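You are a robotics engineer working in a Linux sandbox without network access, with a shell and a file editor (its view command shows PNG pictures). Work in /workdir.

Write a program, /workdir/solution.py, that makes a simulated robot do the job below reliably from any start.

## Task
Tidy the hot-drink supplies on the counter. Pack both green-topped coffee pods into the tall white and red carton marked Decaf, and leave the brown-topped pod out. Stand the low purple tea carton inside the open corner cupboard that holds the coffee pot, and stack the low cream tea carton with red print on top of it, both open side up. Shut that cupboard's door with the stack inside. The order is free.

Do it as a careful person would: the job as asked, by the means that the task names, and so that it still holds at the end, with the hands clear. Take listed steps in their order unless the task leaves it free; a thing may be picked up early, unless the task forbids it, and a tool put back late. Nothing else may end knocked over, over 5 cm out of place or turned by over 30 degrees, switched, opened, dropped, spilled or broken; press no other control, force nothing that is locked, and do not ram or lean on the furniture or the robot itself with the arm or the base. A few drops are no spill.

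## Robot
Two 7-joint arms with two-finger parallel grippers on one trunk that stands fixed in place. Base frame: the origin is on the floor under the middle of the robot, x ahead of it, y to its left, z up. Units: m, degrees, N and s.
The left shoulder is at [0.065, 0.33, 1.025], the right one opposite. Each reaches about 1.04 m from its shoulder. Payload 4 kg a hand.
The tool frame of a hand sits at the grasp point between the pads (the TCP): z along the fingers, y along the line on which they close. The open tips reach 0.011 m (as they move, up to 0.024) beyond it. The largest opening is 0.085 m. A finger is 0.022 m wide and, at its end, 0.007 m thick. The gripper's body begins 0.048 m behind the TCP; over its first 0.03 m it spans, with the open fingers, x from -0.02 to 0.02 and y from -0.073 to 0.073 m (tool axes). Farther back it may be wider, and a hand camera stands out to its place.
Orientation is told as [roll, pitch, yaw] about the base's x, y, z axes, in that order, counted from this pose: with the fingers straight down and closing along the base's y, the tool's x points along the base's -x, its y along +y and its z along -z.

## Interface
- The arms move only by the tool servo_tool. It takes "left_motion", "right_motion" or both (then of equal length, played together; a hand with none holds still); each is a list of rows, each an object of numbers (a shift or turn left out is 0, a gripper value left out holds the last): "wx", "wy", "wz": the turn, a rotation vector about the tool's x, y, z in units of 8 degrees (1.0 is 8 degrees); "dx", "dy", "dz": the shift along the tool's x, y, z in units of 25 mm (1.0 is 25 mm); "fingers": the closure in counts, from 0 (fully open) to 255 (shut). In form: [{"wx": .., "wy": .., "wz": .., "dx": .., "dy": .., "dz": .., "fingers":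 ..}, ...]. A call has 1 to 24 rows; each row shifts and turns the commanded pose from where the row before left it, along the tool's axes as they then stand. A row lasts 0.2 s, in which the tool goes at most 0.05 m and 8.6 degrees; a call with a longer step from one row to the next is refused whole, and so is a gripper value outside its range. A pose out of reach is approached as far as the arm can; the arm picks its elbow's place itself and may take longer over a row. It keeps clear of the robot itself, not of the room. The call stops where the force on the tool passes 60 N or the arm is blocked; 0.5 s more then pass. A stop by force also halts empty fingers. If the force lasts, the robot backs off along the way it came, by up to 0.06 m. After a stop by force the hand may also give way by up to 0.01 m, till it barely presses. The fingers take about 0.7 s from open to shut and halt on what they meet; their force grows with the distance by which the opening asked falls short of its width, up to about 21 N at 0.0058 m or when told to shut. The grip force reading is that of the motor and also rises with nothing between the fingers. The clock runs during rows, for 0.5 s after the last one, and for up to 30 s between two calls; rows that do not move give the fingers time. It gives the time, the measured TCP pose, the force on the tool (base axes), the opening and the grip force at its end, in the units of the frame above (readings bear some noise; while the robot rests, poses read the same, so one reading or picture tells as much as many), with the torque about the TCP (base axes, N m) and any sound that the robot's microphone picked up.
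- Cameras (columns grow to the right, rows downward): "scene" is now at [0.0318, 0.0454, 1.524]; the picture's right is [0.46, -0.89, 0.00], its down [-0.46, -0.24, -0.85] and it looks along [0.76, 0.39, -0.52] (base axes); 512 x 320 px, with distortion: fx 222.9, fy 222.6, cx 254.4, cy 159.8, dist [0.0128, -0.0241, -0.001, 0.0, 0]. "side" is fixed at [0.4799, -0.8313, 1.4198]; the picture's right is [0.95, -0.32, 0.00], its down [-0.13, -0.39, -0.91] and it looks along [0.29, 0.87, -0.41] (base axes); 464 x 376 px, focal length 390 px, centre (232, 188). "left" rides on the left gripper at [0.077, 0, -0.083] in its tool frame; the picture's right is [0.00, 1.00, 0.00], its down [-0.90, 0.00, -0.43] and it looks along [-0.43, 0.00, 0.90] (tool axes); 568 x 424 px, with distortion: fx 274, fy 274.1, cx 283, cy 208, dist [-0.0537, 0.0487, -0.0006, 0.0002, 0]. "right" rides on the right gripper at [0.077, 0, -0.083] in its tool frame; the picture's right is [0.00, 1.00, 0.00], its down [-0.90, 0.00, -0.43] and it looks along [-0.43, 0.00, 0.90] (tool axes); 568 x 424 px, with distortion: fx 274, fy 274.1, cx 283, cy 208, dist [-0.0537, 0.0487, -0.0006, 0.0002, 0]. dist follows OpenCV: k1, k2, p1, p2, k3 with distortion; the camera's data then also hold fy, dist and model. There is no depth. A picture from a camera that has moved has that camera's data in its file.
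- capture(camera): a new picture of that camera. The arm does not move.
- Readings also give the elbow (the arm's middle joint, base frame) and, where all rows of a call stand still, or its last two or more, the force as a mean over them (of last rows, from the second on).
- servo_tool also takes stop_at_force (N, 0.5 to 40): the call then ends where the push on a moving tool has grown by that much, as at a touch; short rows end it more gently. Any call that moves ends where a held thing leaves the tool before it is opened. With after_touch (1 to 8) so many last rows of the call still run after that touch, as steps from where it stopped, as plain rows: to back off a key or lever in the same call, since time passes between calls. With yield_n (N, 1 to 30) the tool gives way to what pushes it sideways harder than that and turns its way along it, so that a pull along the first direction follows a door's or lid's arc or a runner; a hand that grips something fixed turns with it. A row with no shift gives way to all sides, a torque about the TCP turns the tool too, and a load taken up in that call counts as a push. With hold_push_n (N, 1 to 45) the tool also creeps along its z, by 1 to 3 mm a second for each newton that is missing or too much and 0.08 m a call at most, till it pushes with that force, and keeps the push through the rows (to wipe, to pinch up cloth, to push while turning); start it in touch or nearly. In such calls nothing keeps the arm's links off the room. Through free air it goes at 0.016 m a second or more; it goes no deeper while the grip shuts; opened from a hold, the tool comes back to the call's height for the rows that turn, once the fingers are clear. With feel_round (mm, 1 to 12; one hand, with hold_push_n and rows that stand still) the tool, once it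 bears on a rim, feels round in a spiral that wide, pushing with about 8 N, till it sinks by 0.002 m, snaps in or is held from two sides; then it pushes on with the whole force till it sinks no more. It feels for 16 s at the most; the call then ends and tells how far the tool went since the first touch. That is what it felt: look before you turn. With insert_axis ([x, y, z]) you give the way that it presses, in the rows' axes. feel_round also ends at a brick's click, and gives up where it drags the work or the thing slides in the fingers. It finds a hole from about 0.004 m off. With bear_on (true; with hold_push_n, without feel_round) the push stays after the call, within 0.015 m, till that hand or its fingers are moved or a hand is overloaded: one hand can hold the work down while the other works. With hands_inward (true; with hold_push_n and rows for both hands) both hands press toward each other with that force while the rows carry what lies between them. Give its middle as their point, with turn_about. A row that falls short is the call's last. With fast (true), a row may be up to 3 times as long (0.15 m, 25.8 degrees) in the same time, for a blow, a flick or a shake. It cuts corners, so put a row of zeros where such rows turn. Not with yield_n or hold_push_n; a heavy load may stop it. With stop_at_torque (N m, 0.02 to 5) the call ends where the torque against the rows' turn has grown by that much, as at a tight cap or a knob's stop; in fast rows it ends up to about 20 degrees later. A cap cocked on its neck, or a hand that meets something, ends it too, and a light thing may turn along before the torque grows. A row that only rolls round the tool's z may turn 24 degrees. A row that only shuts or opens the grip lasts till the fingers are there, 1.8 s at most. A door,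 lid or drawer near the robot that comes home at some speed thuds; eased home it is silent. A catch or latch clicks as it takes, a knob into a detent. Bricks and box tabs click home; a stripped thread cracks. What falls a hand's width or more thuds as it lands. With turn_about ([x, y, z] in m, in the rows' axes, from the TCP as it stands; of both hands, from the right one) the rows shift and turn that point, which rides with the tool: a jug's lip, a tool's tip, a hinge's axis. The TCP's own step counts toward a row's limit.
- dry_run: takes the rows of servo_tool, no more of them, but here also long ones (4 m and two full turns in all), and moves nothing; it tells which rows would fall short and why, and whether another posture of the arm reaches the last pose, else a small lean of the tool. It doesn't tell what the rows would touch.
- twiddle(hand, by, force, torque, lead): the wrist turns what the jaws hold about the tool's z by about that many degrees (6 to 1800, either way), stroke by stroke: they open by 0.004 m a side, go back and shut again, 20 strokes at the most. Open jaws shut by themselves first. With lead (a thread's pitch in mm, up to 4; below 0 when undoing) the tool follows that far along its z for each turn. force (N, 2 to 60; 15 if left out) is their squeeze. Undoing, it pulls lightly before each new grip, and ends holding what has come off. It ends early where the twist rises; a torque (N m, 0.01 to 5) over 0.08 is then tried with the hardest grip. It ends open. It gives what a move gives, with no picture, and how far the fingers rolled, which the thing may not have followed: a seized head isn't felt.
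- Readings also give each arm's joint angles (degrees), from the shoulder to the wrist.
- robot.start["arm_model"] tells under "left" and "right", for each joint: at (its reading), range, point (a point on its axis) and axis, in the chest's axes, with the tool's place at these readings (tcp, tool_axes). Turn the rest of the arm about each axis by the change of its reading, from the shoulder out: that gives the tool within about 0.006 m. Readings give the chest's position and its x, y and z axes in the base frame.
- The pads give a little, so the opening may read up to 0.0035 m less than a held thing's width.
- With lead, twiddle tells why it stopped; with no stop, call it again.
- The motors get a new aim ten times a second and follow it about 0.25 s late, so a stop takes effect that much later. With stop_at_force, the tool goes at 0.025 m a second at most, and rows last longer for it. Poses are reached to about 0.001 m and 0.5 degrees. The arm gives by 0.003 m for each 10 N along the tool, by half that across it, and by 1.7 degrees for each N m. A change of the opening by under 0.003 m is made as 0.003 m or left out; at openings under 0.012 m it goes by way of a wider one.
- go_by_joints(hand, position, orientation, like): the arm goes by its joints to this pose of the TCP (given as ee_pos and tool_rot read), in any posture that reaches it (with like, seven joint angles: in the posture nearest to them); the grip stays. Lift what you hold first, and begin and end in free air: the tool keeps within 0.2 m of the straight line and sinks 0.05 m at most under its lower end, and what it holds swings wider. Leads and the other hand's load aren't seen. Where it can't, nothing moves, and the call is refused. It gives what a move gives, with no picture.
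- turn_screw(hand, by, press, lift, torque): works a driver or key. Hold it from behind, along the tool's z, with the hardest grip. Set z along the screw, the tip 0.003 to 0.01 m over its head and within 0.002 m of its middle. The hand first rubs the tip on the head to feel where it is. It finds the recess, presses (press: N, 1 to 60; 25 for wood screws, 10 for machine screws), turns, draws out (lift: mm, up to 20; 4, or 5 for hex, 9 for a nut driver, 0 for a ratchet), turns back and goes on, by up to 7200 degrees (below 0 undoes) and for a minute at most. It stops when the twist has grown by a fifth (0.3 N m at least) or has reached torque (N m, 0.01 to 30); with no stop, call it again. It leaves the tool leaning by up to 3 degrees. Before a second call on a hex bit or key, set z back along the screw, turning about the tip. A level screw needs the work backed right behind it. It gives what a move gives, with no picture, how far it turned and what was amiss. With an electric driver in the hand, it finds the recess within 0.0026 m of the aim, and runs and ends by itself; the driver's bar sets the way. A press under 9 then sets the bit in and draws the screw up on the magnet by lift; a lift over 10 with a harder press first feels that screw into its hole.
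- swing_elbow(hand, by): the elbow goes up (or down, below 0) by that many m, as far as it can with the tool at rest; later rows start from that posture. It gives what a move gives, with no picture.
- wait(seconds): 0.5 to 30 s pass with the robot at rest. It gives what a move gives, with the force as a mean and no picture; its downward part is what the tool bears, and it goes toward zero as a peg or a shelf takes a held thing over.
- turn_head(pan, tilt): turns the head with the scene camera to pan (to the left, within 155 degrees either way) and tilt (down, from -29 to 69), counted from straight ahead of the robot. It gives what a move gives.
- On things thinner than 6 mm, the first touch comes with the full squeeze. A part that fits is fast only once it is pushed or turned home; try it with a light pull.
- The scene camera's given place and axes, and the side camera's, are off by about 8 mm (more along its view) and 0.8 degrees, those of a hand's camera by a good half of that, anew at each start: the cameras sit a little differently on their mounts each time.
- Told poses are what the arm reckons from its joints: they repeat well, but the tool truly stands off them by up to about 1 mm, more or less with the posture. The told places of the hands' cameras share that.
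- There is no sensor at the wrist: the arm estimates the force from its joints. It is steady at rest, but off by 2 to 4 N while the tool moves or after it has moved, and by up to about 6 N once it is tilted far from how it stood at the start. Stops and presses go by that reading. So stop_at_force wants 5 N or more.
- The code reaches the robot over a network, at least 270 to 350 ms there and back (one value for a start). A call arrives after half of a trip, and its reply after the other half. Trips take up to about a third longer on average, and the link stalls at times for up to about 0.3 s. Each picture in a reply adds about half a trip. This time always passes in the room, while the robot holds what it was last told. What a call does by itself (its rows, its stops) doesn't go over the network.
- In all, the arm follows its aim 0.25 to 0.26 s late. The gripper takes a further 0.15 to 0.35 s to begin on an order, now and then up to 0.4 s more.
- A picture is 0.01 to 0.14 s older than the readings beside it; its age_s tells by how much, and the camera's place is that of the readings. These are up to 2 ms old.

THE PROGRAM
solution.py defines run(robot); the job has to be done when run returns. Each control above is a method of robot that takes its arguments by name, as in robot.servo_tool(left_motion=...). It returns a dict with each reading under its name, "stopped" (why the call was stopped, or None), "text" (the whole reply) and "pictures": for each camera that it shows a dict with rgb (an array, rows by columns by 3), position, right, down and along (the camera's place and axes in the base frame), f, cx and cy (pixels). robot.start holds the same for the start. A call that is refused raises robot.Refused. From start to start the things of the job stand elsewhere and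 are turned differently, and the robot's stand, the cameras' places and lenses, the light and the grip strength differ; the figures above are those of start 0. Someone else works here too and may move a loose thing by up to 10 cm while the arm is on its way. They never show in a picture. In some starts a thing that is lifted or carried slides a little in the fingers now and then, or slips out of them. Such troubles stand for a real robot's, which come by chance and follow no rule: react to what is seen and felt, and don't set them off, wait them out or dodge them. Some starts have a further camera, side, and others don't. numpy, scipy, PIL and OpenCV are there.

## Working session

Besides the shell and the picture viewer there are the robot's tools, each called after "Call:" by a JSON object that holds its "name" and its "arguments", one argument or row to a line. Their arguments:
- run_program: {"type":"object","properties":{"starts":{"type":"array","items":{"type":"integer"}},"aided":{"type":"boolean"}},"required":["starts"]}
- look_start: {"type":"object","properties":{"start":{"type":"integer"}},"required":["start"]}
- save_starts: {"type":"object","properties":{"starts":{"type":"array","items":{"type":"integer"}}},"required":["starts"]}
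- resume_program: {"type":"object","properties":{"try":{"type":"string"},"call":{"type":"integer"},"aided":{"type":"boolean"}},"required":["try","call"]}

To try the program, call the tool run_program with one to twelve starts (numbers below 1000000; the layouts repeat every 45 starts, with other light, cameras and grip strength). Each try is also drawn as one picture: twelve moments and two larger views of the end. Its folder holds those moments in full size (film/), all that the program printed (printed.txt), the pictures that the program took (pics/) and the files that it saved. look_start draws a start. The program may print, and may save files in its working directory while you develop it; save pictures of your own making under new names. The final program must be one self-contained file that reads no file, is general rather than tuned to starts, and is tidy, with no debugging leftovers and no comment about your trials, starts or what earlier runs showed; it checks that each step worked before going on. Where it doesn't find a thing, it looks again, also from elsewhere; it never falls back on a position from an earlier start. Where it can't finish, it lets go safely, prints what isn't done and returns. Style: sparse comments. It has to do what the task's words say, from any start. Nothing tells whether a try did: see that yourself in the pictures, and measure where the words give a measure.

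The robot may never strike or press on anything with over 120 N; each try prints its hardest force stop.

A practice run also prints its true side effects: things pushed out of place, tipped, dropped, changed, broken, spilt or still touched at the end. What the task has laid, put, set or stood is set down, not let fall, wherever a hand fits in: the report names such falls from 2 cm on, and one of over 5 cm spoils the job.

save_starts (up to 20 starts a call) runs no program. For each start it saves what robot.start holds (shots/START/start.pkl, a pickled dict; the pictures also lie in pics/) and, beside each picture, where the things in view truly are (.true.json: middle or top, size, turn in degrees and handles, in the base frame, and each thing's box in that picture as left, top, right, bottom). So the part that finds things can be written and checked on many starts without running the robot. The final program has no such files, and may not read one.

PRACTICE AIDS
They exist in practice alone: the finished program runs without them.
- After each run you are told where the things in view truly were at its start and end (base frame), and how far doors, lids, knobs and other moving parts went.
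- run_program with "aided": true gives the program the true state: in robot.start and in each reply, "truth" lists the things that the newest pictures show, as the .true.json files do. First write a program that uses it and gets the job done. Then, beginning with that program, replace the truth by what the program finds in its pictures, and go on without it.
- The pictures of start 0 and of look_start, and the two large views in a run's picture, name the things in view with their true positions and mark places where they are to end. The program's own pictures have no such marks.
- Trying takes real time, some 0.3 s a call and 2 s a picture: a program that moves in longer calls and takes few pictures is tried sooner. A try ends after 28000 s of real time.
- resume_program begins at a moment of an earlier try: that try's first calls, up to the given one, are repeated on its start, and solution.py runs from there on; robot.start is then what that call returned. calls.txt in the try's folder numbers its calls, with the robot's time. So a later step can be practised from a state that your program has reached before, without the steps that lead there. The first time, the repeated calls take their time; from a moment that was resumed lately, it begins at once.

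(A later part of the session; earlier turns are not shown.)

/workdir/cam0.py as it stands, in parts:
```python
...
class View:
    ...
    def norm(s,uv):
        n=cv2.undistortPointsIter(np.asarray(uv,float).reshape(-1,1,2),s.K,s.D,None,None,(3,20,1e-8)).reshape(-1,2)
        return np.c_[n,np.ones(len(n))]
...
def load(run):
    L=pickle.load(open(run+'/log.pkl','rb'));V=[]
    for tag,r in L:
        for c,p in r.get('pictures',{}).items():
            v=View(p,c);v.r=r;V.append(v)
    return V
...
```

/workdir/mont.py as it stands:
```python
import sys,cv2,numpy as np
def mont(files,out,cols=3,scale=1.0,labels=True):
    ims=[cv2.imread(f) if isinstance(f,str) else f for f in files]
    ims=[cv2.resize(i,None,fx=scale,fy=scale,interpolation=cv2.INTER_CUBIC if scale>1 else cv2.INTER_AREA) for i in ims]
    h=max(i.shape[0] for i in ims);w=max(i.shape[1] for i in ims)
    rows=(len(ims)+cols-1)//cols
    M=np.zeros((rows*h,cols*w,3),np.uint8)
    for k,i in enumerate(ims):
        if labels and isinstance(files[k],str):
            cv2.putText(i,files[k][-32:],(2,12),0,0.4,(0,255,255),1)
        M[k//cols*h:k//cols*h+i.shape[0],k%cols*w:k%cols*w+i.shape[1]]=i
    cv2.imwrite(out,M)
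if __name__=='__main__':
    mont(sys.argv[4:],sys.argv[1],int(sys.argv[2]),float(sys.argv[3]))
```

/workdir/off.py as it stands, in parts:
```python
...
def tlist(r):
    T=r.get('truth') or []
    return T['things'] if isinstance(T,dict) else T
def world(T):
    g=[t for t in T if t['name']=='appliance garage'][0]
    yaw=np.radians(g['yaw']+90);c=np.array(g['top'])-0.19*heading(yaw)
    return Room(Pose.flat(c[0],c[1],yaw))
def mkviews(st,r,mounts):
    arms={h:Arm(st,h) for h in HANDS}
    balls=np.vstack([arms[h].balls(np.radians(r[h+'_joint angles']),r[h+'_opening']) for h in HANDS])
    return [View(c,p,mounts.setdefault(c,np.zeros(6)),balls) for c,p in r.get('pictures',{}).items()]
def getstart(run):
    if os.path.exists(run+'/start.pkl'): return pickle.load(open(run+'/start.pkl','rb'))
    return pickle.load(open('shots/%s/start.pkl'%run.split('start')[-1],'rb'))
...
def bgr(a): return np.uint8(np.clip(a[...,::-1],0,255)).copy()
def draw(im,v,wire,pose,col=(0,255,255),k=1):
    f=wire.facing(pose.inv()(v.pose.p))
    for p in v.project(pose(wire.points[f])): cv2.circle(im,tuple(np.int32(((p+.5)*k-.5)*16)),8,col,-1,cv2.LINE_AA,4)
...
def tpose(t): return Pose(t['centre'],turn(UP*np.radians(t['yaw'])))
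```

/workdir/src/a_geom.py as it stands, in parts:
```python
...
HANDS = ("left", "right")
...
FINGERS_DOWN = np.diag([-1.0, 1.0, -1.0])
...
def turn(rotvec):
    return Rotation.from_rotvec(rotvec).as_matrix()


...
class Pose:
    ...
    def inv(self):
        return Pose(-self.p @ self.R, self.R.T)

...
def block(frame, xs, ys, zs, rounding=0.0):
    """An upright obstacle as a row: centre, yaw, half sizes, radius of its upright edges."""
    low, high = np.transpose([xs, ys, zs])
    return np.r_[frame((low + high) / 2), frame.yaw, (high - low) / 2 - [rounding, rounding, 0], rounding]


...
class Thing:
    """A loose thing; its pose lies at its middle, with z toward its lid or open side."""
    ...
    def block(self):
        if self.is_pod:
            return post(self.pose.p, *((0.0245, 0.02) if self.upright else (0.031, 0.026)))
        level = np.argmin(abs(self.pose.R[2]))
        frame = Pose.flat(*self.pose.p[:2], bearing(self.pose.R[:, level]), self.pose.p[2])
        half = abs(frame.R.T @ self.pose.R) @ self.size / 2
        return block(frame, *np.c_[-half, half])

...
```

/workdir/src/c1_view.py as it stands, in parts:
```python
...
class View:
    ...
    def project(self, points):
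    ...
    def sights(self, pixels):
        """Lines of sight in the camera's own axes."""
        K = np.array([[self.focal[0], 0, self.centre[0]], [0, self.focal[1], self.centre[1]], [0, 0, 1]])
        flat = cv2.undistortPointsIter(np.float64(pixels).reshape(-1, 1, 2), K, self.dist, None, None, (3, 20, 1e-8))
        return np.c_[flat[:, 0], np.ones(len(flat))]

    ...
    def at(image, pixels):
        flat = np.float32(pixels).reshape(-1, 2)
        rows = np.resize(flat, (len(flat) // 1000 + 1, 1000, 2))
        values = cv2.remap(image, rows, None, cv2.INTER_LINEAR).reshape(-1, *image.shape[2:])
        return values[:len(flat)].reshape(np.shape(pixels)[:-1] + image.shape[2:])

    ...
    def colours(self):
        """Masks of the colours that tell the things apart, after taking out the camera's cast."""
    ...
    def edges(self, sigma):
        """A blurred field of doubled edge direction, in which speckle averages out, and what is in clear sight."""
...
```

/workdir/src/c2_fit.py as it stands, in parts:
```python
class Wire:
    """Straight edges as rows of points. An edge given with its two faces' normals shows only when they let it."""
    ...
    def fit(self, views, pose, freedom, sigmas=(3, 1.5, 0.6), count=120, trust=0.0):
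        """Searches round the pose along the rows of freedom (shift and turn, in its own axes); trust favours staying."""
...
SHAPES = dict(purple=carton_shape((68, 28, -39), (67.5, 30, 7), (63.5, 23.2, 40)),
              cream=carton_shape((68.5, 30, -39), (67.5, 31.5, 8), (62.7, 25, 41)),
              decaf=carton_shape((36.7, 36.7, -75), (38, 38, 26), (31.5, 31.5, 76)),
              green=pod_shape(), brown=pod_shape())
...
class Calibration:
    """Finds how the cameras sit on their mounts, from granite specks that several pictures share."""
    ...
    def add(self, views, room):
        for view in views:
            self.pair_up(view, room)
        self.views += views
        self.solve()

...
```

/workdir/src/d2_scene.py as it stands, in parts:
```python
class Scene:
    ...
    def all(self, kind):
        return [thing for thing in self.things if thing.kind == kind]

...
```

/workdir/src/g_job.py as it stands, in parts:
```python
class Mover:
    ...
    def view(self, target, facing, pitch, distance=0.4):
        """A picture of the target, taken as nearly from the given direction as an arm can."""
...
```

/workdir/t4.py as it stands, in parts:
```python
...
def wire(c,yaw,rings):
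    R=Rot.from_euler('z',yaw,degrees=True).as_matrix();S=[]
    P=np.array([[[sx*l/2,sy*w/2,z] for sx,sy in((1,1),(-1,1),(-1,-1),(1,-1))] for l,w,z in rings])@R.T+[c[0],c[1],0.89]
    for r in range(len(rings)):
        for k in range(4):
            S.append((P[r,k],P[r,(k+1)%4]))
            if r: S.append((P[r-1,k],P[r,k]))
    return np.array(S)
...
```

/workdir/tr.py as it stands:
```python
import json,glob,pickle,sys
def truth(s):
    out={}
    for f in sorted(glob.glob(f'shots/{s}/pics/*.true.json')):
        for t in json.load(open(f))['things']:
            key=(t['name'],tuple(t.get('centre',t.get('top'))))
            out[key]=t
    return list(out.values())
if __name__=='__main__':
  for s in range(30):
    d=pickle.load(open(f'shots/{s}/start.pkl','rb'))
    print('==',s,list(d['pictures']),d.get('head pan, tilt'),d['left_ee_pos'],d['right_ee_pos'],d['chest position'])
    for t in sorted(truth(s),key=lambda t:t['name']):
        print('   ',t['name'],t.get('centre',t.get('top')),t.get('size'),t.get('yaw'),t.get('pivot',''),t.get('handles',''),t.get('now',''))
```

```bash
cd /workdir; cat > lg.py <<'EOF'
import pickle,sys,numpy as np
np.set_printoptions(precision=3,suppress=True,linewidth=220)
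L=pickle.load(open(sys.argv[1]+'/log.pkl','rb'))
name=sys.argv[3] if len(sys.argv)>3 else None
for rg in sys.argv[2].split(','):
  a,b=map(int,rg.split('-'));print('--')
  for i,(c,r) in list(enumerate(L))[a:b]:
    A=r['args'];h=A.get('hand') or A.get('camera') or ('left' if 'left_motion' in A else 'right')
    s=f"{i} {c[:5]} {h[0]} t={r.get('t',0):.0f}"
    if c!='capture' and h+'_ee_pos' in r: s+=f" {np.array(r[h+'_ee_pos'])} F{r[h+'_force']} op{r[h+'_opening']} g{r[h+'_finger_force']} {(r['stopped'] or '')[-70:][:40]}"
    m=A.get(h+'_motion')
    if m: s+=' n%d'%len(m)+(' f%d'%m[0]['fingers'] if 'fingers' in m[0] else '')
    if 'like' in A: s+=' dq%.0f'%abs(np.array(A['like'])-r[h+'_joint angles']).max()+' '+str(np.round(r[h+'_joint angles']))
    if name:
        T=r.get('truth') or [];T=T['things'] if isinstance(T,dict) else T
        P=np.array(r.get(h+'_ee_pos',[0,0,0]));T=[t for t in T if name in t['name']]
        if T and c!='capture':
            t=min(T,key=lambda t:np.linalg.norm(P-t['centre']));s+=' '+str((t['centre'],t.get('yaw'),t.get('tilt')))
    print(s)
EOF
python lg.py runs/019_start0 107-117,146-153,182-191 "tea box"; python lg.py runs/019_start40 109-116,146-153,168-175 "tea box"
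```

```text
--
107 servo l t=286 [0.626 0.012 0.996] F[-1.0, 0.1, 1.0] op0.0852 g0.0  n3 ([0.653, 0.056, 0.929], -121.0, 0)
108 captu l t=0
109 servo l t=290 [0.625 0.012 0.941] F[-2.1, -0.2, -1.0] op0.0852 g0.0  n11 ([0.653, 0.056, 0.929], -121.0, 0)
110 captu l t=0
111 servo l t=292 [0.625 0.012 0.941] F[-3.2, 1.4, -0.3] op0.0683 g0.0  n1 f51 ([0.653, 0.056, 0.929], -121.0, 0)
112 servo l t=294 [0.625 0.011 0.942] F[-4.0, 0.9, 0.4] op0.0644 g18.2  n1 f61 ([0.652, 0.056, 0.929], -121.0, 0)
113 servo l t=294 [0.625 0.011 0.948] F[-2.3, 1.4, -0.6] op0.066 g1.0 e held thing left the tool; the commande n5 ([0.653, 0.056, 0.93], -121.0, 0)
114 servo l t=296 [0.625 0.011 0.948] F[-3.2, 3.2, 0.9] op0.0852 g0.0  n1 f0 ([0.652, 0.056, 0.929], -121.0, 0)
115 servo l t=298 [0.625 0.011 1.048] F[-0.4, 0.8, -1.5] op0.0852 g0.0  n7 ([0.652, 0.056, 0.929], -121.0, 0)
116 servo l t=300 [ 0.61  -0.014  1.046] F[-3.1, 1.7, -0.1] op0.0852 g0.1  n2 ([0.652, 0.056, 0.929], -121.0, 0)
--
146 servo l t=386 [0.627 0.013 0.941] F[-1.4, 2.3, 3.8] op0.0852 g0.1  n11 ([0.652, 0.056, 0.929], -121.0, 0)
147 captu l t=0
148 servo l t=389 [0.626 0.013 0.941] F[-1.4, 2.3, 3.8] op0.0683 g0.0  n1 f51 ([0.652, 0.056, 0.929], -121.0, 0)
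149 servo l t=390 [0.626 0.013 0.942] F[-0.8, 0.8, 5.1] op0.0644 g18.3  n1 f61 ([0.652, 0.057, 0.929], -121.0, 0)
150 servo l t=391 [0.627 0.014 0.947] F[-0.7, 2.8, 1.1] op0.066 g0.3 e held thing left the tool; the commande n5 ([0.652, 0.056, 0.932], -121.0, 2)
151 servo l t=393 [0.627 0.014 0.947] F[-0.5, 1.9, 0.1] op0.0848 g0.2  n1 f0 ([0.651, 0.056, 0.929], -121.0, 0)
152 servo l t=395 [0.626 0.013 1.047] F[-1.0, 0.4, 0.0] op0.0848 g0.1  n7 ([0.651, 0.056, 0.929], -121.0, 0)
--
182 servo l t=481 [0.625 0.012 0.941] F[-3.5, 1.6, 0.4] op0.0848 g0.1  n11 ([0.651, 0.056, 0.929], -121.0, 0)
183 captu l t=0
184 servo l t=483 [0.625 0.012 0.941] F[-3.5, 1.7, 0.4] op0.068 g0.0  n1 f51 ([0.651, 0.056, 0.929], -121.0, 0)
185 servo l t=485 [0.625 0.012 0.941] F[-3.4, 1.7, 0.4] op0.0656 g1.7  n1 f61 ([0.651, 0.056, 0.929], -121.0, 0)
186 servo l t=487 [0.625 0.012 0.941] F[-3.4, 1.4, 1.2] op0.0648 g9.7  n1 f71 ([0.651, 0.056, 0.929], -121.0, 0)
187 servo l t=488 [0.625 0.012 0.941] F[-3.0, 1.0, 1.5] op0.0644 g19.2  n1 f82 ([0.651, 0.056, 0.929], -121.0, 0)
188 servo l t=490 [0.625 0.014 0.986] F[-2.2, 3.0, -1.4] op0.0644 g19.4  n5 ([0.651, 0.058, 0.973], -121.0, 0)
189 captu l t=0
190 servo l t=498 [0.674 0.471 1.045] F[-2.5, 1.0, 0.2] op0.0644 g19.2  n24 ([0.714, 0.501, 1.033], -144.0, 0)
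--
109 servo l t=281 [ 0.554 -0.035  0.941] F[-1.0, 0.1, 0.0] op0.0852 g0.0  n11 ([0.606, -0.036, 0.929], 179.0, 0)
110 captu l t=0
111 servo l t=284 [ 0.554 -0.035  0.942] F[-1.1, 0.1, 0.0] op0.0684 g0.0  n1 f51 ([0.606, -0.036, 0.929], 179.0, 0)
112 servo l t=285 [ 0.554 -0.035  0.942] F[-0.6, 0.4, 1.6] op0.0636 g20.2  n1 f61 ([0.606, -0.036, 0.929], 179.0, 0)
113 servo l t=286 [ 0.554 -0.035  0.949] F[-1.0, -0.4, -0.2] op0.0684 g0.1 e held thing left the tool; the commande n5 ([0.606, -0.036, 0.929], 179.0, 0)
114 servo l t=288 [ 0.554 -0.035  0.948] F[-0.7, -0.5, -0.5] op0.0852 g0.0  n1 f0 ([0.606, -0.036, 0.929], 179.0, 0)
115 servo l t=290 [ 0.554 -0.035  1.049] F[-2.0, 0.9, -1.1] op0.0852 g0.0  n7 ([0.606, -0.036, 0.929], 179.0, 0)
--
146 servo l t=378 [ 0.555 -0.035  0.942] F[-1.6, -2.7, 0.3] op0.0852 g0.1  n12 ([0.606, -0.036, 0.929], 179.0, 0)
147 captu l t=0
148 servo l t=380 [ 0.555 -0.035  0.941] F[-1.1, -1.9, 0.5] op0.0684 g0.1  n1 f51 ([0.606, -0.036, 0.929], 179.0, 0)
149 servo l t=382 [ 0.555 -0.035  0.941] F[-1.3, -1.7, 0.5] op0.0656 g0.7  n1 f61 ([0.606, -0.036, 0.929], 179.0, 0)
150 servo l t=384 [ 0.555 -0.035  0.942] F[-1.4, -2.5, 1.2] op0.0644 g10.7  n1 f71 ([0.606, -0.036, 0.929], 179.0, 0)
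151 servo l t=385 [ 0.555 -0.034  0.986] F[-1.9, -1.3, -0.4] op0.0644 g10.6  n5 ([0.607, -0.035, 0.973], 179.0, 1)
152 captu l t=0
--
168 servo l t=424 [0.648 0.198 0.941] F[-1.8, -0.6, 0.1] op0.0852 g0.0  n12 ([0.698, 0.192, 0.929], -9.0, 0)
169 captu l t=0
170 servo l t=426 [0.648 0.198 0.941] F[-1.3, -0.2, 0.8] op0.068 g0.0  n1 f51 ([0.698, 0.192, 0.929], -9.0, 0)
171 servo l t=428 [0.648 0.198 0.942] F[-2.3, -0.2, 1.6] op0.0644 g22.1  n1 f61 ([0.698, 0.191, 0.929], -8.0, 0)
172 servo l t=429 [0.649 0.198 0.95 ] F[0.4, -1.8, 2.5] op0.0656 g1.3 e held thing left the tool; the commande n5 ([0.699, 0.191, 0.929], -8.0, 0)
173 servo l t=430 [0.649 0.198 0.95 ] F[0.2, -1.8, 2.0] op0.0852 g0.2  n1 f0 ([0.698, 0.191, 0.929], -8.0, 0)
174 servo l t=433 [0.649 0.198 1.05 ] F[-0.1, 1.0, 1.1] op0.0852 g0.0  n7 ([0.698, 0.191, 0.929], -8.0, 0)
```

```bash
cd /workdir; python lg.py runs/019_start5 118-128,199-205 "tea box"; python lg.py runs/019_start14 77-87,561-566 "tea box"; grep -v -E "stock|follow|low merit" runs/019_start5/printed.txt | cut -c1-110 | sed 's/; the commanded.*//' | sed -n 90,115p;  grep -v -E "stock|follow|low merit" runs/019_start14/printed.txt | cut -c1-110 | sed 's/; the commanded.*//' | sed -n 90,150p
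```

```text
--
118 captu l t=0
119 servo l t=314 [0.884 0.092 0.972] F[3.8, 0.1, 1.6] op0.0403 g0.0  n11 ([0.903, 0.026, 0.929], -76.0, 0)
120 captu l t=0
121 servo l t=317 [0.884 0.092 0.972] F[3.4, 0.3, 2.0] op0.0026 g28.3  n1 f255 ([0.902, 0.028, 0.931], -77.0, 2)
122 servo l t=320 [0.885 0.091 1.016] F[3.0, 0.8, -3.2] op0.0019 g28.5  n5 ([0.903, 0.027, 0.977], -77.0, 3)
123 captu l t=0
124 servo l t=324 [0.885 0.091 0.972] F[3.6, -0.2, -0.7] op0.0019 g28.0 ommanded pose now lies on the row's line n19 ([0.903, 0.027, 0.933], -77.0, 3)
125 servo l t=326 [0.885 0.09  0.973] F[2.5, 0.4, -1.0] op0.04 g0.1  n1 f135 ([0.903, 0.028, 0.929], -76.0, 0)
126 servo l t=328 [0.884 0.091 1.073] F[2.5, 0.9, -2.6] op0.04 g0.1  n7 ([0.903, 0.028, 0.929], -76.0, 0)
127 servo l t=329 [0.856 0.084 1.072] F[2.9, -0.4, -1.6] op0.04 g0.0  n2 ([0.903, 0.028, 0.929], -76.0, 0)
--
199 captu l t=0
200 servo l t=515 [0.888 0.095 0.971] F[1.4, -0.3, 1.1] op0.0026 g28.5  n1 f255 ([0.904, 0.032, 0.931], -77.0, 2)
201 servo l t=517 [0.889 0.095 1.017] F[4.2, 0.3, -1.5] op0.0 g25.4 e held thing left the tool; the commande n5 ([0.909, 0.048, 0.929], -76.0, 0)
202 servo l t=518 [0.889 0.095 1.017] F[3.9, 0.3, -1.5] op0.04 g0.1  n1 f135 ([0.909, 0.048, 0.929], -76.0, 0)
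203 servo l t=521 [0.889 0.096 1.118] F[3.4, 0.3, -1.2] op0.04 g0.1  n7 ([0.909, 0.048, 0.929], -76.0, 0)
204 servo l t=522 [0.86  0.088 1.118] F[4.2, 0.3, -1.0] op0.04 g0.1  n3 ([0.909, 0.048, 0.929], -76.0, 0)
--
77 captu l t=0
78 servo l t=199 [0.775 0.289 0.965] F[0.3, -2.1, -0.6] op0.0404 g0.0  n11 ([0.772, 0.225, 0.929], 86.0, 0)
79 captu l t=0
80 servo l t=201 [0.775 0.289 0.966] F[-0.3, -2.0, 0.5] op0.0019 g38.1  n1 f255 ([0.774, 0.225, 0.93], 87.0, 1)
81 servo l t=203 [0.775 0.289 1.011] F[1.6, -1.0, -3.4] op0.0019 g37.5  n5 ([0.774, 0.225, 0.976], 88.0, 2)
82 captu l t=0
83 servo l t=207 [0.775 0.289 0.966] F[1.7, -1.0, 1.1] op0.0019 g37.0 ommanded pose now lies on the row's line n19 ([0.774, 0.225, 0.931], 88.0, 2)
84 servo l t=209 [0.775 0.289 0.966] F[0.9, -0.8, 0.9] op0.04 g0.1  n1 f135 ([0.774, 0.225, 0.929], 88.0, 0)
85 servo l t=211 [0.775 0.289 1.066] F[0.5, -0.7, -1.5] op0.04 g0.0  n7 ([0.774, 0.225, 0.929], 88.0, 0)
86 servo l t=212 [0.745 0.293 1.065] F[1.3, -2.2, 2.0] op0.04 g0.0  n3 ([0.774, 0.225, 0.929], 88.0, 0)
--
561 captu l t=0
562 servo l t=1445 [0.781 0.292 0.966] F[1.9, -1.5, -1.0] op0.0019 g38.1  n1 f255 ([0.79, 0.228, 0.93], 98.0, 1)
563 servo l t=1447 [0.781 0.29  1.011] F[1.3, -0.6, -1.9] op0.0 g33.4 e held thing left the tool; the commande n5 ([0.791, 0.235, 0.929], 98.0, 0)
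564 servo l t=1449 [0.781 0.29  1.011] F[1.8, -0.9, -2.1] op0.04 g0.1  n1 f135 ([0.791, 0.235, 0.929], 98.0, 0)
565 servo l t=1451 [0.78  0.29  1.075] F[1.6, -0.7, -2.2] op0.04 g0.1  n5 ([0.791, 0.235, 0.929], 98.0, 0)
[784 t2002 r3659] move purple carton OnWorktop left 30 0.04 1.41
[792 t2026 r3691]    squeeze m2.3 0.0019 28.3
the left hand was stopped in row 5 (left hand): the held thing left the tool
[802 t2049 r3722]    travel missed left servo_tool None
[818 t2089 r3786] move purple carton OnWorktop left 30 0.04 1.41
[826 t2113 r3820]    squeeze m2.3 0.0019 28.2
[828 t2115 r3825]    hold m2.4 e[-1  0 -1]-1 tilt3 F28
the purple carton has tilted in the fingers
[831 t2125 r3845]    descend 2
[857 t2196 r3959] move purple carton OnShelf left 46 0.085 0.35
[859 t2214 r3983]    travel missed left servo_tool None
[868 t2231 r4011]    squeeze m4.9 0.0634 26.1
the left hand was stopped in row 1 (left hand): the held thing left the tool
[893 t2291 r4113] move purple carton OnShelf left 39 0.085 0.48
[895 t2307 r4131]    travel missed left servo_tool None
[906 t2325 r4164]    squeeze m4.6 0.0637 19.7
the purple carton has tilted in the fingers
[910 t2334 r4187]    descend 20
[935 t2397 r4325] move purple carton OnShelf left 39 0.085 0.29
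[946 t2427 r4388]    squeeze m4.1 0.0634 19.2
[948 t2429 r4394]    hold m4.2 e[-1  1 -4]-1 F19
[953 t2441 r4430]    hold m3.8 e[ 0 -1 -5]-1 F19
[955 t2446 r4447]    hold m3.4 e[ 3 -1 -6]2 F19
[957 t2451 r4461]    descend -7
[961 t2457 r4477] move cream carton OnPurple left 39 0.085 0.36
[970 t2476 r4519]    squeeze m4.0 0.0653 11.5
[712 t1830 r3313]    descend 0
[738 t1898 r3423] move purple carton OnWorktop left 60 0.04 1.14
[746 t1922 r3453]    squeeze m3.5 0.0019 38.0
the purple carton has tilted in the fingers
[749 t1928 r3468]    descend 1
[774 t1994 r3570] move purple carton OnWorktop left 60 0.04 1.14
[782 t2018 r3601]    squeeze m3.7 0.0019 38.6
the purple carton has tilted in the fingers
[785 t2024 r3614]    descend 1
[809 t2084 r3702] move purple carton OnWorktop left 60 0.04 1.17
[817 t2107 r3733]    squeeze m3.3 0.0019 37.4
the purple carton has tilted in the fingers
[820 t2113 r3747]    descend 1
[845 t2182 r3850] move purple carton OnWorktop left 60 0.04 1.14
[853 t2205 r3883]    squeeze m3.3 0.0019 37.7
the purple carton has tilted in the fingers
[856 t2211 r3898]    descend 0
[882 t2283 r4018] move purple carton OnWorktop left 60 0.04 1.13
[890 t2308 r4053]    squeeze m3.6 0.0019 37.7
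the purple carton has tilted in the fingers
[893 t2314 r4066]    descend 1
[919 t2383 r4183] move purple carton OnWorktop left 60 0.04 1.14
[927 t2407 r4227]    squeeze m3.5 0.0036 39.2
the left hand was stopped in row 5 (left hand): the held thing left the tool
[954 t2481 r4380] move purple carton OnWorktop left 60 0.04 1.15
[962 t2505 r4425]    squeeze m3.5 0.0019 38.0
the purple carton has tilted in the fingers
[965 t2511 r4445]    descend 0
[990 t2576 r4581] move purple carton OnShelf left 25 0.085 1.06
[1000 t2604 r4637]    squeeze m4.1 0.064 13.1
[1002 t2606 r4644]    hold m5.1 e[ 1 -2 -9]1 F13
[1005 t2618 r4677]    hold m7.3 e[ 1  5 -6]0 tilt3 F13
[1007 t2622 r4692]    hold m7.1 e[ 1  5 -6]1 tilt3 F12
[1009 t2628 r4706]    descend -10
[1013 t2634 r4722] move cream carton OnPurple left 25 0.085 0.57
[1022 t2652 r4757]    squeeze m3.6 0.0643 15.2
[1024 t2654 r4764]    hold m3.5 e[ 1  1 -6]1 F15
the left arm was stopped in row 10 (left hand): the held thing left the tool
[1051 t2720 r4901] move cream carton OnPurple left 32 0.085 0.33
[1060 t2744 r4946]    squeeze m3.8 0.0648 11.9
[1062 t2745 r4952]    hold m3.5 e[ -3   0 -20]-1 F12
there is no way to carry the cream carton
[1063 t2750 r4964]    descend -20
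[1089 t2820 r5104] move cream carton OnPurple left 32 0.085 0.32
[1098 t2845 r5148]    squeeze m3.5 0.0648 15.7
[1100 t2847 r5156]    hold m3.2 e[-1 -1  1]-0 F15
the cream carton has tilted in the fingers
[1104 t2864 r5201]    descend 1
[1128 t2926 r5322] move cream carton OnPurple left 32 0.085 0.25
[1137 t2948 r5366]    squeeze m4.1 0.0648 15.7
[1139 t2950 r5373]    hold m4.4 e[-1 -1 -8]1 F15
[1141 t2953 r5381]    hold m4.2 e[ 5  6 -8]1 F15
[1143 t2956 r5391]    hold m4.8 e[ 7  3 -9]1 F15
[1146 t2964 r5410]    hold m5.0 e[ 5  6 -8]2 F15
[1148 t2969 r5422]    descend -9
[1193 t3099 r5681] door left [0.   0.65 0.   1.2  0.  ]
[1201 t3150 r5795]    heard click
[1202 t3152 r5800] door at 0.0
[1205 t3157 r5813] door seen 0.008726646259971648
Done.
[1206 t3163 r5823] end
```

```bash
cd /workdir; cat > t25.py <<'EOF'
from off import *
import gc
out=[]
for run in sys.argv[1:]:
    st=getstart(run);L=pickle.load(open(run+'/log.pkl','rb'));C=Calibration();V0=mkviews(st,st,C.mounts)
    R=world(truth(int(run.split('start')[-1])));r0=dict(st);cal=[v for v in V0 if v.camera in HANDS];seq=None;n={'left':0,'right':0};S=[]
    for i,(c,r) in enumerate(L):
        r0.update(r)
        if c!='capture':
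            for h in HANDS:
                m=r['args'].get(h+'_motion')
                if m and seq and seq['hand']==h and seq['open']:
                    seq['sq'].append((m[0].get('fingers','-'),round(r[h+'_opening']*1000,1),round(r[h+'_finger_force'])))
                    if 'fingers' not in m[0]: seq['open']=False
            continue
        h=r['args']['camera']
        if n[h]<6: n[h]+=1;cal+=mkviews(st,r0,C.mounts)
        tool=Pose(r0[h+'_ee_pos'],Rotation.from_euler('xyz',r0[h+'_tool_rot'],degrees=True).as_matrix()@FINGERS_DOWN)
        T=[t for t in tlist(r) if t['name'] in('tea box','decaf coffee pod')]
        if not T: continue
        t=min(T,key=lambda t:np.linalg.norm(tool.p-t['centre']))
        if np.linalg.norm(tool.p-t['centre'])>0.1: continue
        item=dict(i=i,r={k:v for k,v in r0.items() if k not in('args','text','truth')},tool=(tool.p,tool.R),t=t)
        nx=L[i+1][1]['args'].get(h+'_motion') if i+1<len(L) else None
        if r0[h+'_finger_force']>2.5:
            if seq: seq['items'].append(item)
        elif nx and nx[0].get('fingers',0)>45 and r0[h+'_finger_force']<1:
            seq=dict(run=run,hand=h,items=[item],sq=[],open=True);S.append(seq)
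    C.add(cal,R);k=0
    for s in S:
        wall=s['sq'][0][0]==255
        k+=wall
        if not wall: print(run[5:],s['items'][0]['i'],s['items'][0]['t']['name'][:3],*s['sq'])
        if len(s['items'])>1 and (not wall or k<5):
            s['mounts']={k:v.copy() for k,v in C.mounts.items()};s['st']={k:v for k,v in st.items() if k!='pictures'};s['wall']=wall;out.append(s)
    del L,S,cal;gc.collect()
pickle.dump(out,open('held.pkl','wb'));print(len(out))
EOF
timeout 570 python t25.py runs/018_start24 runs/019_start{0,5,8,14,26,40}
```

```text
018_start24 60 dec (99, 52.4, 0) (109, 49.1, 0) (119, 48.4, 18) ('-', 48.4, 18)
018_start24 99 dec (99, 51.9, 0) (109, 49.1, 0) (119, 48.4, 18) ('-', 48.4, 18)
018_start24 120 dec (99, 51.9, 0) (109, 49.1, 0) (119, 48.9, 18) ('-', 48.9, 18)
018_start24 163 dec (99, 52.4, 0) (109, 49.1, 0) (119, 48.4, 17) ('-', 48.4, 18)
018_start24 185 tea (51, 68.5, 0) (61, 65.7, 1) (71, 64.4, 11) ('-', 64.0, 11)
018_start24 226 tea (51, 68.0, 0) (61, 65.7, 2) (71, 64.4, 11) ('-', 64.0, 11)
018_start24 247 tea (51, 68.0, 0) (61, 65.7, 3) (71, 64.8, 12) ('-', 64.8, 12)
019_start0 33 dec (99, 52.0, 0) (109, 49.1, 0) (119, 48.5, 5) (130, 48.5, 20) ('-', 48.5, 20)
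019_start0 57 dec (99, 52.0, 0) (109, 49.1, 0) (119, 48.5, 19) ('-', 48.5, 19)
019_start0 86 tea (51, 68.3, 1) (61, 66.0, 2) (71, 64.8, 10) (82, 63.6, 18) ('-', 63.6, 17)
019_start0 110 tea (51, 68.3, 0) (61, 64.4, 18) ('-', 66.0, 1)
019_start0 147 tea (51, 68.3, 0) (61, 64.4, 18) ('-', 66.0, 0)
019_start0 183 tea (51, 68.0, 0) (61, 65.6, 2) (71, 64.8, 10) (82, 64.4, 19) ('-', 64.4, 19)
019_start5 32 dec (99, 52.5, 0) (109, 49.3, 0) (119, 48.3, 18) ('-', 48.3, 19)
019_start5 72 dec (99, 52.5, 0) (109, 49.3, 0) (119, 48.0, 18) ('-', 48.0, 18)
019_start5 95 dec (99, 51.8, 0) (109, 49.3, 0) (119, 48.3, 18) ('-', 48.3, 18)
019_start5 865 tea (51, 68.5, 0) (61, 63.4, 26) ('-', 65.3, 2)
019_start5 901 tea (51, 68.5, 0) (61, 65.6, 1) (71, 64.3, 8) (82, 63.7, 20) ('-', 62.4, 16)
019_start5 941 tea (51, 68.5, 0) (61, 65.6, 1) (71, 64.3, 8) (82, 63.4, 19) ('-', 63.4, 19)
019_start5 966 tea (51, 67.8, 0) (61, 65.6, 2) (71, 65.3, 12) ('-', 65.3, 11)
019_start8 66 dec (99, 52.3, 0) (109, 49.2, 0) (119, 48.5, 17) ('-', 48.5, 18)
019_start8 91 tea (51, 68.4, 0) (61, 65.5, 2) (71, 64.1, 14) ('-', 64.1, 14)
019_start8 113 tea (51, 68.4, 0) (61, 65.5, 2) (71, 64.3, 19) ('-', 64.3, 19)
019_start8 144 dec (99, 52.3, 0) (109, 49.2, 0) (119, 48.0, 16) ('-', 48.0, 16)
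019_start14 33 dec (99, 52.4, 0) (109, 49.2, 0) (119, 48.0, 17) ('-', 48.0, 16)
019_start14 56 dec (99, 52.0, 0) (109, 49.2, 0) (119, 48.8, 21) ('-', 48.8, 18)
019_start14 996 tea (51, 68.4, 0) (61, 65.5, 2) (71, 64.0, 13) ('-', 64.0, 13)
019_start14 1018 tea (51, 68.4, 0) (61, 65.5, 2) (71, 64.3, 15) ('-', 64.3, 15)
019_start14 1056 tea (51, 68.4, 0) (61, 65.5, 1) (71, 64.8, 12) ('-', 64.8, 12)
019_start14 1094 tea (51, 68.4, 0) (61, 66.0, 2) (71, 64.8, 16) ('-', 64.8, 15)
019_start14 1133 tea (51, 68.4, 0) (61, 65.5, 2) (71, 64.8, 16) ('-', 64.8, 15)
019_start26 50 dec (99, 52.5, 0) (109, 49.2, 0) (119, 47.9, 18) ('-', 47.9, 18)
019_start26 73 dec (99, 52.1, 0) (109, 49.2, 0) (119, 48.5, 17) ('-', 48.5, 17)
019_start26 98 tea (51, 68.3, 0) (61, 65.7, 2) (71, 64.4, 18) ('-', 64.4, 18)
019_start26 123 tea (51, 68.0, 0) (61, 66.0, 2) (71, 64.4, 18) ('-', 64.4, 17)
019_start26 243 tea (51, 68.3, 0) (61, 61.7, 24) ('-', 64.7, 0)
019_start26 278 tea (51, 68.0, 0) (61, 65.3, 1) (71, 62.7, 8) (82, 61.1, 22) ('-', 61.1, 22)
019_start26 301 tea (51, 68.0, 0) (61, 65.7, 2) (71, 64.4, 18) ('-', 64.4, 18)
019_start40 36 dec (99, 52.0, 0) (109, 49.2, 0) (119, 48.4, 18) ('-', 48.4, 18)
019_start40 59 dec (99, 52.4, 0) (109, 49.2, 0) (119, 48.4, 18) ('-', 48.4, 18)
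019_start40 110 tea (51, 68.4, 0) (61, 63.6, 20) ('-', 68.4, 0)
019_start40 147 tea (51, 68.4, 0) (61, 65.6, 1) (71, 64.4, 11) ('-', 64.4, 11)
019_start40 169 tea (51, 68.0, 0) (61, 64.4, 22) ('-', 65.6, 1)
019_start40 203 tea (51, 68.4, 0) (61, 66.0, 1) (71, 64.8, 11) ('-', 64.8, 12)
48
```

```bash
cd /workdir; cat > t26.py <<'EOF'
from off import *
D=pickle.load(open('held.pkl','rb'))
def imprint(view, thing):
    """The edges that the view shows on the thing, laid onto its faces."""
    field = view.edges(1.5)
    outline = cv2.convexHull(np.int32(view.project(thing.pose(SHAPES[thing.kind].points))))
    inside = cv2.dilate(cv2.fillPoly(np.zeros_like(view.clear), [outline], 1), np.ones((5, 5)))
    strength = np.hypot(field[..., 0], field[..., 1]) * inside * cv2.erode(view.clear, np.ones((5, 5)))
    rows, columns = np.nonzero((strength == cv2.dilate(strength, np.ones((1, 9)))) & (field[..., 0] > 0.1)
                               | (strength == cv2.dilate(strength, np.ones((9, 1)))) & (field[..., 0] < 0.1))
    order = np.argsort(-strength[rows, columns])[:1200:4]
    rows, columns = (index[order][strength[rows, columns][order] > 0.15] for index in (rows, columns))
    across = np.arctan2(field[rows, columns, 1], field[rows, columns, 0]) / 2
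    camera, half = thing.pose.inv() * view.pose, thing.size / 2 * (0.96, 0.9, 1)
    pixels, along = np.c_[columns, rows], 2 * np.c_[-np.sin(across), np.cos(across)]
    rays = view.sights(pixels) @ camera.R.T
    ends = np.sort([(side * half - camera.p) / rays for side in (-1, 1)], 0)
    depth, beyond = ends[0].max(1), ends[1].min(1)
    if not thing.is_pod:
        hollow = (abs(camera.p + depth[:, None] * rays)[:, :2] < half[:2] - 0.009).all(1)
        depth = np.where(hollow, beyond, depth)
    return Wire(zip(*(camera(view.sights(pixels + side * along) * depth[:, None]) for side in (-1, 1))), 1)
def track(wire,pose0,views,tool,wall,pod):
    fits=[]
    for pivot in (0,) if pod else (0,.15,-.15,.3,-.3,.45,-.45):
        pose = tool * Pose((0, 0, 0), turn((0, pivot, 0))) * tool.inv() * pose0
        local = pose.inv() * tool
        shifts, turns = (local.R * (0.004, 0.0015, 0.004)).T, (local.R * (0.015, 0.06, 0.015)).T
        freedom = np.block([[shifts, np.zeros((3, 3))], [np.cross(local.p, turns), turns]])
        p,sc=wire.fit(views, pose, freedom, count=200, trust=0.2)
        fits.append((p,sc,sc-(0.05 if pivot else 0)))
    return max(fits,key=lambda f:f[2])[:2]
IM=[];sel=[int(a) for a in sys.argv[1:]]
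for k,s in enumerate(D):
    if sel and k not in sel: continue
    it=s['items'][0];t=it['t'];v=mkviews(s['st'],it['r'],s['mounts'])[0];tool=Pose(*it['tool'])
    kind='green' if 'pod' in t['name'] else 'purple'
    if kind!='green' and v.at(v.colours['purple'],v.project(tpose(t)(SHAPES['purple'].walls[:,:3]))).mean()<0.005: kind='cream'
    th=Thing(kind,tpose(t));W=imprint(v,th);seat=tool.inv()*th.pose
    line='%d %s %d %s%s n%d'%(k,s['run'][8:],it['i'],kind[:3],'W' if s['wall'] else '',len(W.points))
    if sel: im=bgr(v.rgb);draw(im,v,W,th.pose);IM.append(im)
    for it in s['items'][1:]:
        v=mkviews(s['st'],it['r'],s['mounts'])[0];tool=Pose(*it['tool']);t=it['t']
        p,sc=track(W,tool*seat,[v],tool,s['wall'],th.is_pod)
        line+=' | %.2f %s/%s t%.0f/%d'%(sc,np.int32(np.round((p.p-t['centre'])*1000)),np.int32(np.round(((tool*seat).p-t['centre'])*1000)),np.degrees(np.arccos(min(1,p.R[2,2]))),t['tilt'])
        if sel: im=bgr(v.rgb);draw(im,v,W,p);IM.append(im)
    print(line.replace('[ ','[').replace('  ',' '))
if sel: mont(IM[:9],'v/m.png',3,1)
EOF
timeout 570 python t26.py
```

```text
0 _start24 60 gre n146 | 0.39 [0 0 1]/[0 1 1] t0/1
1 _start24 99 gre n150 | 0.34 [1 0 0]/[0 0 0] t0/0 | 0.35 [0 0 0]/[0 0 0] t0/0 | 0.36 [0 0 0]/[0 0 0] t1/0
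2 _start24 120 gre n166 | 0.43 [0 1 0]/[0 1 1] t0/0 | 0.33 [-1 0 0]/[-2 1 0] t0/0
3 _start24 163 gre n117 | 0.38 [0 0 0]/[0 0 0] t0/0 | 0.39 [0 -1 1]/[0 -1 1] t1/1 | 0.38 [0 0 1]/[0 0 1] t0/0
4 _start24 185 pur n300 | 0.40 [-1 1 0]/[-1 1 1] t0/0 | 0.33 [0 -2 -3]/[-1 0 0] t1/0 | 0.30 [-1 -1 0]/[-1 -1 0] t0/0
5 _start24 226 cre n300 | 0.41 [1 0 1]/[1 0 1] t0/0 | 0.37 [0 0 -2]/[0 2 1] t1/0 | 0.35 [0 -1 -1]/[-1 1 0] t1/0
6 _start24 247 cre n300 | 0.41 [0 0 -1]/[-1 0 1] t0/0 | 0.35 [1 0 0]/[0 0 1] t0/0 | 0.31 [1 0 0]/[0 1 0] t0/0 | 0.34 [1 1 0]/[-1 2 1] t0/0
7 _start0 33 gre n132 | 0.42 [-1 0 1]/[-1 0 0] t0/0 | 0.42 [0 1 0]/[0 0 1] t1/0 | 0.42 [0 1 0]/[0 0 0] t0/0 | 0.39 [-1 1 0]/[0 0 0] t0/0
8 _start0 57 gre n105 | 0.38 [-1 1 1]/[0 1 1] t0/0 | 0.38 [1 1 0]/[0 1 0] t0/0 | 0.38 [1 0 1]/[0 1 1] t0/0 | 0.35 [0 1 1]/[0 2 0] t0/0
9 _start0 86 pur n300 | 0.36 [3 0 -2]/[0 -3 1] t1/0 | 0.36 [2 1 -1]/[2 -1 1] t1/1 | 0.36 [3 2 -2]/[3 -2 3] t3/3
10 _start0 183 cre n300 | 0.43 [0 1 -1]/[-1 1 1] t0/0 | 0.36 [2 -1 0]/[2 -1 1] t0/0 | 0.41 [1 1 -1]/[1 0 0] t0/0 | 0.33 [3 -1 0]/[2 -1 1] t0/0
11 _start5 32 gre n132 | 0.37 [0 -1 2]/[1 -1 1] t0/0
12 _start5 72 gre n129 | 0.33 [0 0 1]/[2 -1 1] t0/0 | 0.33 [0 -1 0]/[0 -3 1] t2/1 | 0.33 [0 -1 0]/[1 -3 0] t1/0 | 0.34 [0 0 0]/[1 -2 1] t1/1
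13 _start5 95 gre n132 | 0.37 [0 0 1]/[0 0 0] t0/0 | 0.34 [-1 0 2]/[0 1 2] t0/0 | 0.32 [0 0 2]/[0 0 2] t1/0 | 0.34 [0 0 2]/[0 1 2] t1/0
14 _start5 120 purW n300 | 0.37 [0 1 1]/[1 -2 -5] t4/3
15 _start5 161 purW n300 | 0.34 [0 0 1]/[1 1 -4] t2/3
16 _start5 237 purW n300 | 0.38 [0 1 0]/[1 0 -3] t3/3
17 _start5 901 cre n300 | 0.36 [1 -3 -6]/[5 -2 29] t11/13
18 _start5 941 cre n300 | 0.43 [1 -1 -3]/[2 1 2] t2/1 | 0.34 [1 1 -3]/[-1 1 2] t2/0 | 0.31 [2 1 -2]/[-1 1 4] t1/2
19 _start5 966 cre n300 | 0.42 [0 0 0]/[-1 0 1] t1/1 | 0.41 [-1 0 -1]/[-2 0 0] t0/0 | 0.39 [0 0 -2]/[-1 0 0] t0/0 | 0.40 [-2 0 -1]/[-2 0 -1] t1/1
20 _start8 66 gre n140 | 0.25 [-1 0 1]/[-1 1 1] t0/0 | 0.24 [0 0 1]/[0 1 0] t0/0 | 0.23 [0 0 1]/[0 0 1] t0/0 | 0.22 [0 1 2]/[0 1 1] t0/0
21 _start8 91 cre n300 | 0.45 [0 1 0]/[-1 1 1] t0/0 | 0.29 [-1 1 0]/[-1 0 0] t0/0 | 0.30 [-1 1 0]/[-1 0 0] t0/0
22 _start8 113 cre n300 | 0.47 [0 0 0]/[0 0 1] t0/0 | 0.33 [-1 0 -1]/[-1 0 0] t0/0 | 0.33 [-1 0 -1]/[-1 0 0] t0/0 | 0.30 [-1 0 0]/[0 0 1] t0/0
23 _start8 144 gre n142 | 0.20 [0 0 1]/[1 0 1] t0/0 | 0.22 [0 0 0]/[0 0 0] t0/0 | 0.21 [0 0 0]/[0 0 0] t1/1 | 0.19 [1 0 -1]/[0 0 -1] t1/1
24 _start14 33 gre n115 | 0.45 [-1 1 1]/[0 1 1] t1/0 | 0.45 [-1 1 2]/[1 1 3] t1/0 | 0.44 [-1 0 2]/[0 0 3] t1/1 | 0.44 [-1 0 1]/[0 1 2] t2/1
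25 _start14 56 gre n132 | 0.40 [-1 0 1]/[-1 0 1] t0/0 | 0.45 [-1 0 -1]/[0 0 -2] t0/0 | 0.44 [0 -1 0]/[0 -1 0] t0/0 | 0.42 [-1 -1 -1]/[-1 -1 -1] t0/0
26 _start14 79 purW n300 | 0.37 [1 0 0]/[-2 0 0] t2/2
27 _start14 118 purW n300 | 0.37 [-1 -1 -1]/[-1 -1 -1] t1/2
28 _start14 154 purW n300 | 0.38 [-1 0 -1]/[-1 0 -1] t0/1
29 _start14 191 purW n300 | 0.26 [1 0 0]/[-1 0 -3] t1/3
30 _start14 996 pur n300 | 0.46 [0 0 -1]/[0 1 -1] t1/1 | 0.34 [0 2 -3]/[-2 1 2] t3/3 | 0.33 [-1 1 -4]/[-2 1 1] t3/3
31 _start14 1018 cre n300 | 0.45 [0 1 0]/[-2 1 1] t1/1
32 _start14 1056 cre n300 | 0.48 [-1 1 -1]/[-2 1 1] t0/0
33 _start14 1094 cre n300 | 0.48 [0 -1 -1]/[0 -1 0] t0/0 | 0.42 [0 0 -1]/[-1 0 -1] t1/1
34 _start14 1133 cre n300 | 0.49 [1 0 0]/[0 0 1] t0/0 | 0.48 [1 0 -1]/[0 0 1] t0/0 | 0.39 [0 -1 -1]/[0 -1 -1] t0/1 | 0.50 [1 -1 -1]/[0 0 1] t0/1
35 _start26 50 gre n119 | 0.40 [0 1 0]/[1 1 0] t0/0 | 0.40 [0 0 1]/[0 1 1] t0/0 | 0.41 [-1 0 1]/[0 2 0] t0/0 | 0.37 [-1 0 0]/[0 1 1] t0/0
36 _start26 73 gre n124 | 0.35 [0 0 0]/[0 0 0] t0/0 | 0.35 [1 0 0]/[0 1 0] t1/0 | 0.37 [0 0 0]/[0 0 0] t0/0 | 0.35 [0 0 0]/[0 1 0] t0/0
37 _start26 98 cre n300 | 0.45 [0 0 -1]/[0 -1 -1] t0/0 | 0.44 [0 1 -1]/[0 0 1] t0/0 | 0.44 [0 0 -1]/[-1 -1 1] t0/0
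38 _start26 123 cre n300 | 0.40 [0 -1 0]/[0 -1 1] t0/1
39 _start26 182 purW n300 | 0.37 [0 1 0]/[-1 0 -3] t3/3
40 _start26 220 purW n300 | 0.35 [0 1 0]/[0 -1 -2] t3/3 | 0.18 [-2 0 1]/[-2 -2 0] t2/4 | 0.18 [-2 0 2]/[-2 -1 1] t1/4
41 _start26 278 pur n300 | 0.36 [0 -2 1]/[-2 -1 1] t0/0 | 0.32 [-1 -2 -5]/[1 -1 4] t3/5 | 0.31 [-2 -2 -5]/[1 -1 5] t3/5
42 _start26 301 cre n300 | 0.41 [0 0 0]/[-1 0 1] t0/0 | 0.37 [0 1 0]/[0 1 0] t0/0 | 0.32 [1 1 -1]/[0 0 1] t0/0 | 0.39 [1 0 0]/[0 -1 1] t0/0
43 _start40 36 gre n136 | 0.41 [0 -1 0]/[0 -1 0] t0/0 | 0.38 [0 -1 0]/[0 -1 -1] t0/0 | 0.44 [0 0 1]/[0 0 0] t0/0 | 0.42 [0 0 0]/[0 0 0] t1/0
44 _start40 59 gre n111 | 0.36 [0 0 1]/[-1 1 1] t0/0 | 0.38 [0 0 0]/[0 1 1] t0/0 | 0.39 [0 0 1]/[0 2 1] t0/0 | 0.38 [0 -1 0]/[0 1 0] t0/0 | 0.37 [0 0 1]/[0 2 1] t0/0
45 _start40 88 creW n300 | 0.39 [0 -1 -1]/[0 -1 -3] t0/3 | 0.27 [0 -1 0]/[0 -1 -2] t0/2 | 0.29 [-1 -1 1]/[-1 -1 -2] t1/3
46 _start40 147 cre n300 | 0.44 [0 0 -1]/[-1 0 1] t0/0 | 0.40 [0 0 -1]/[0 -1 1] t0/0 | 0.36 [1 -1 -2]/[0 -1 -1] t0/1
47 _start40 203 cre n300 | 0.49 [-1 0 0]/[-1 0 0] t0/0 | 0.41 [0 0 0]/[0 0 1] t1/1 | 0.47 [0 0 0]/[0 0 1] t0/0 | 0.44 [-1 -1 0]/[-1 -1 0] t0/0
```

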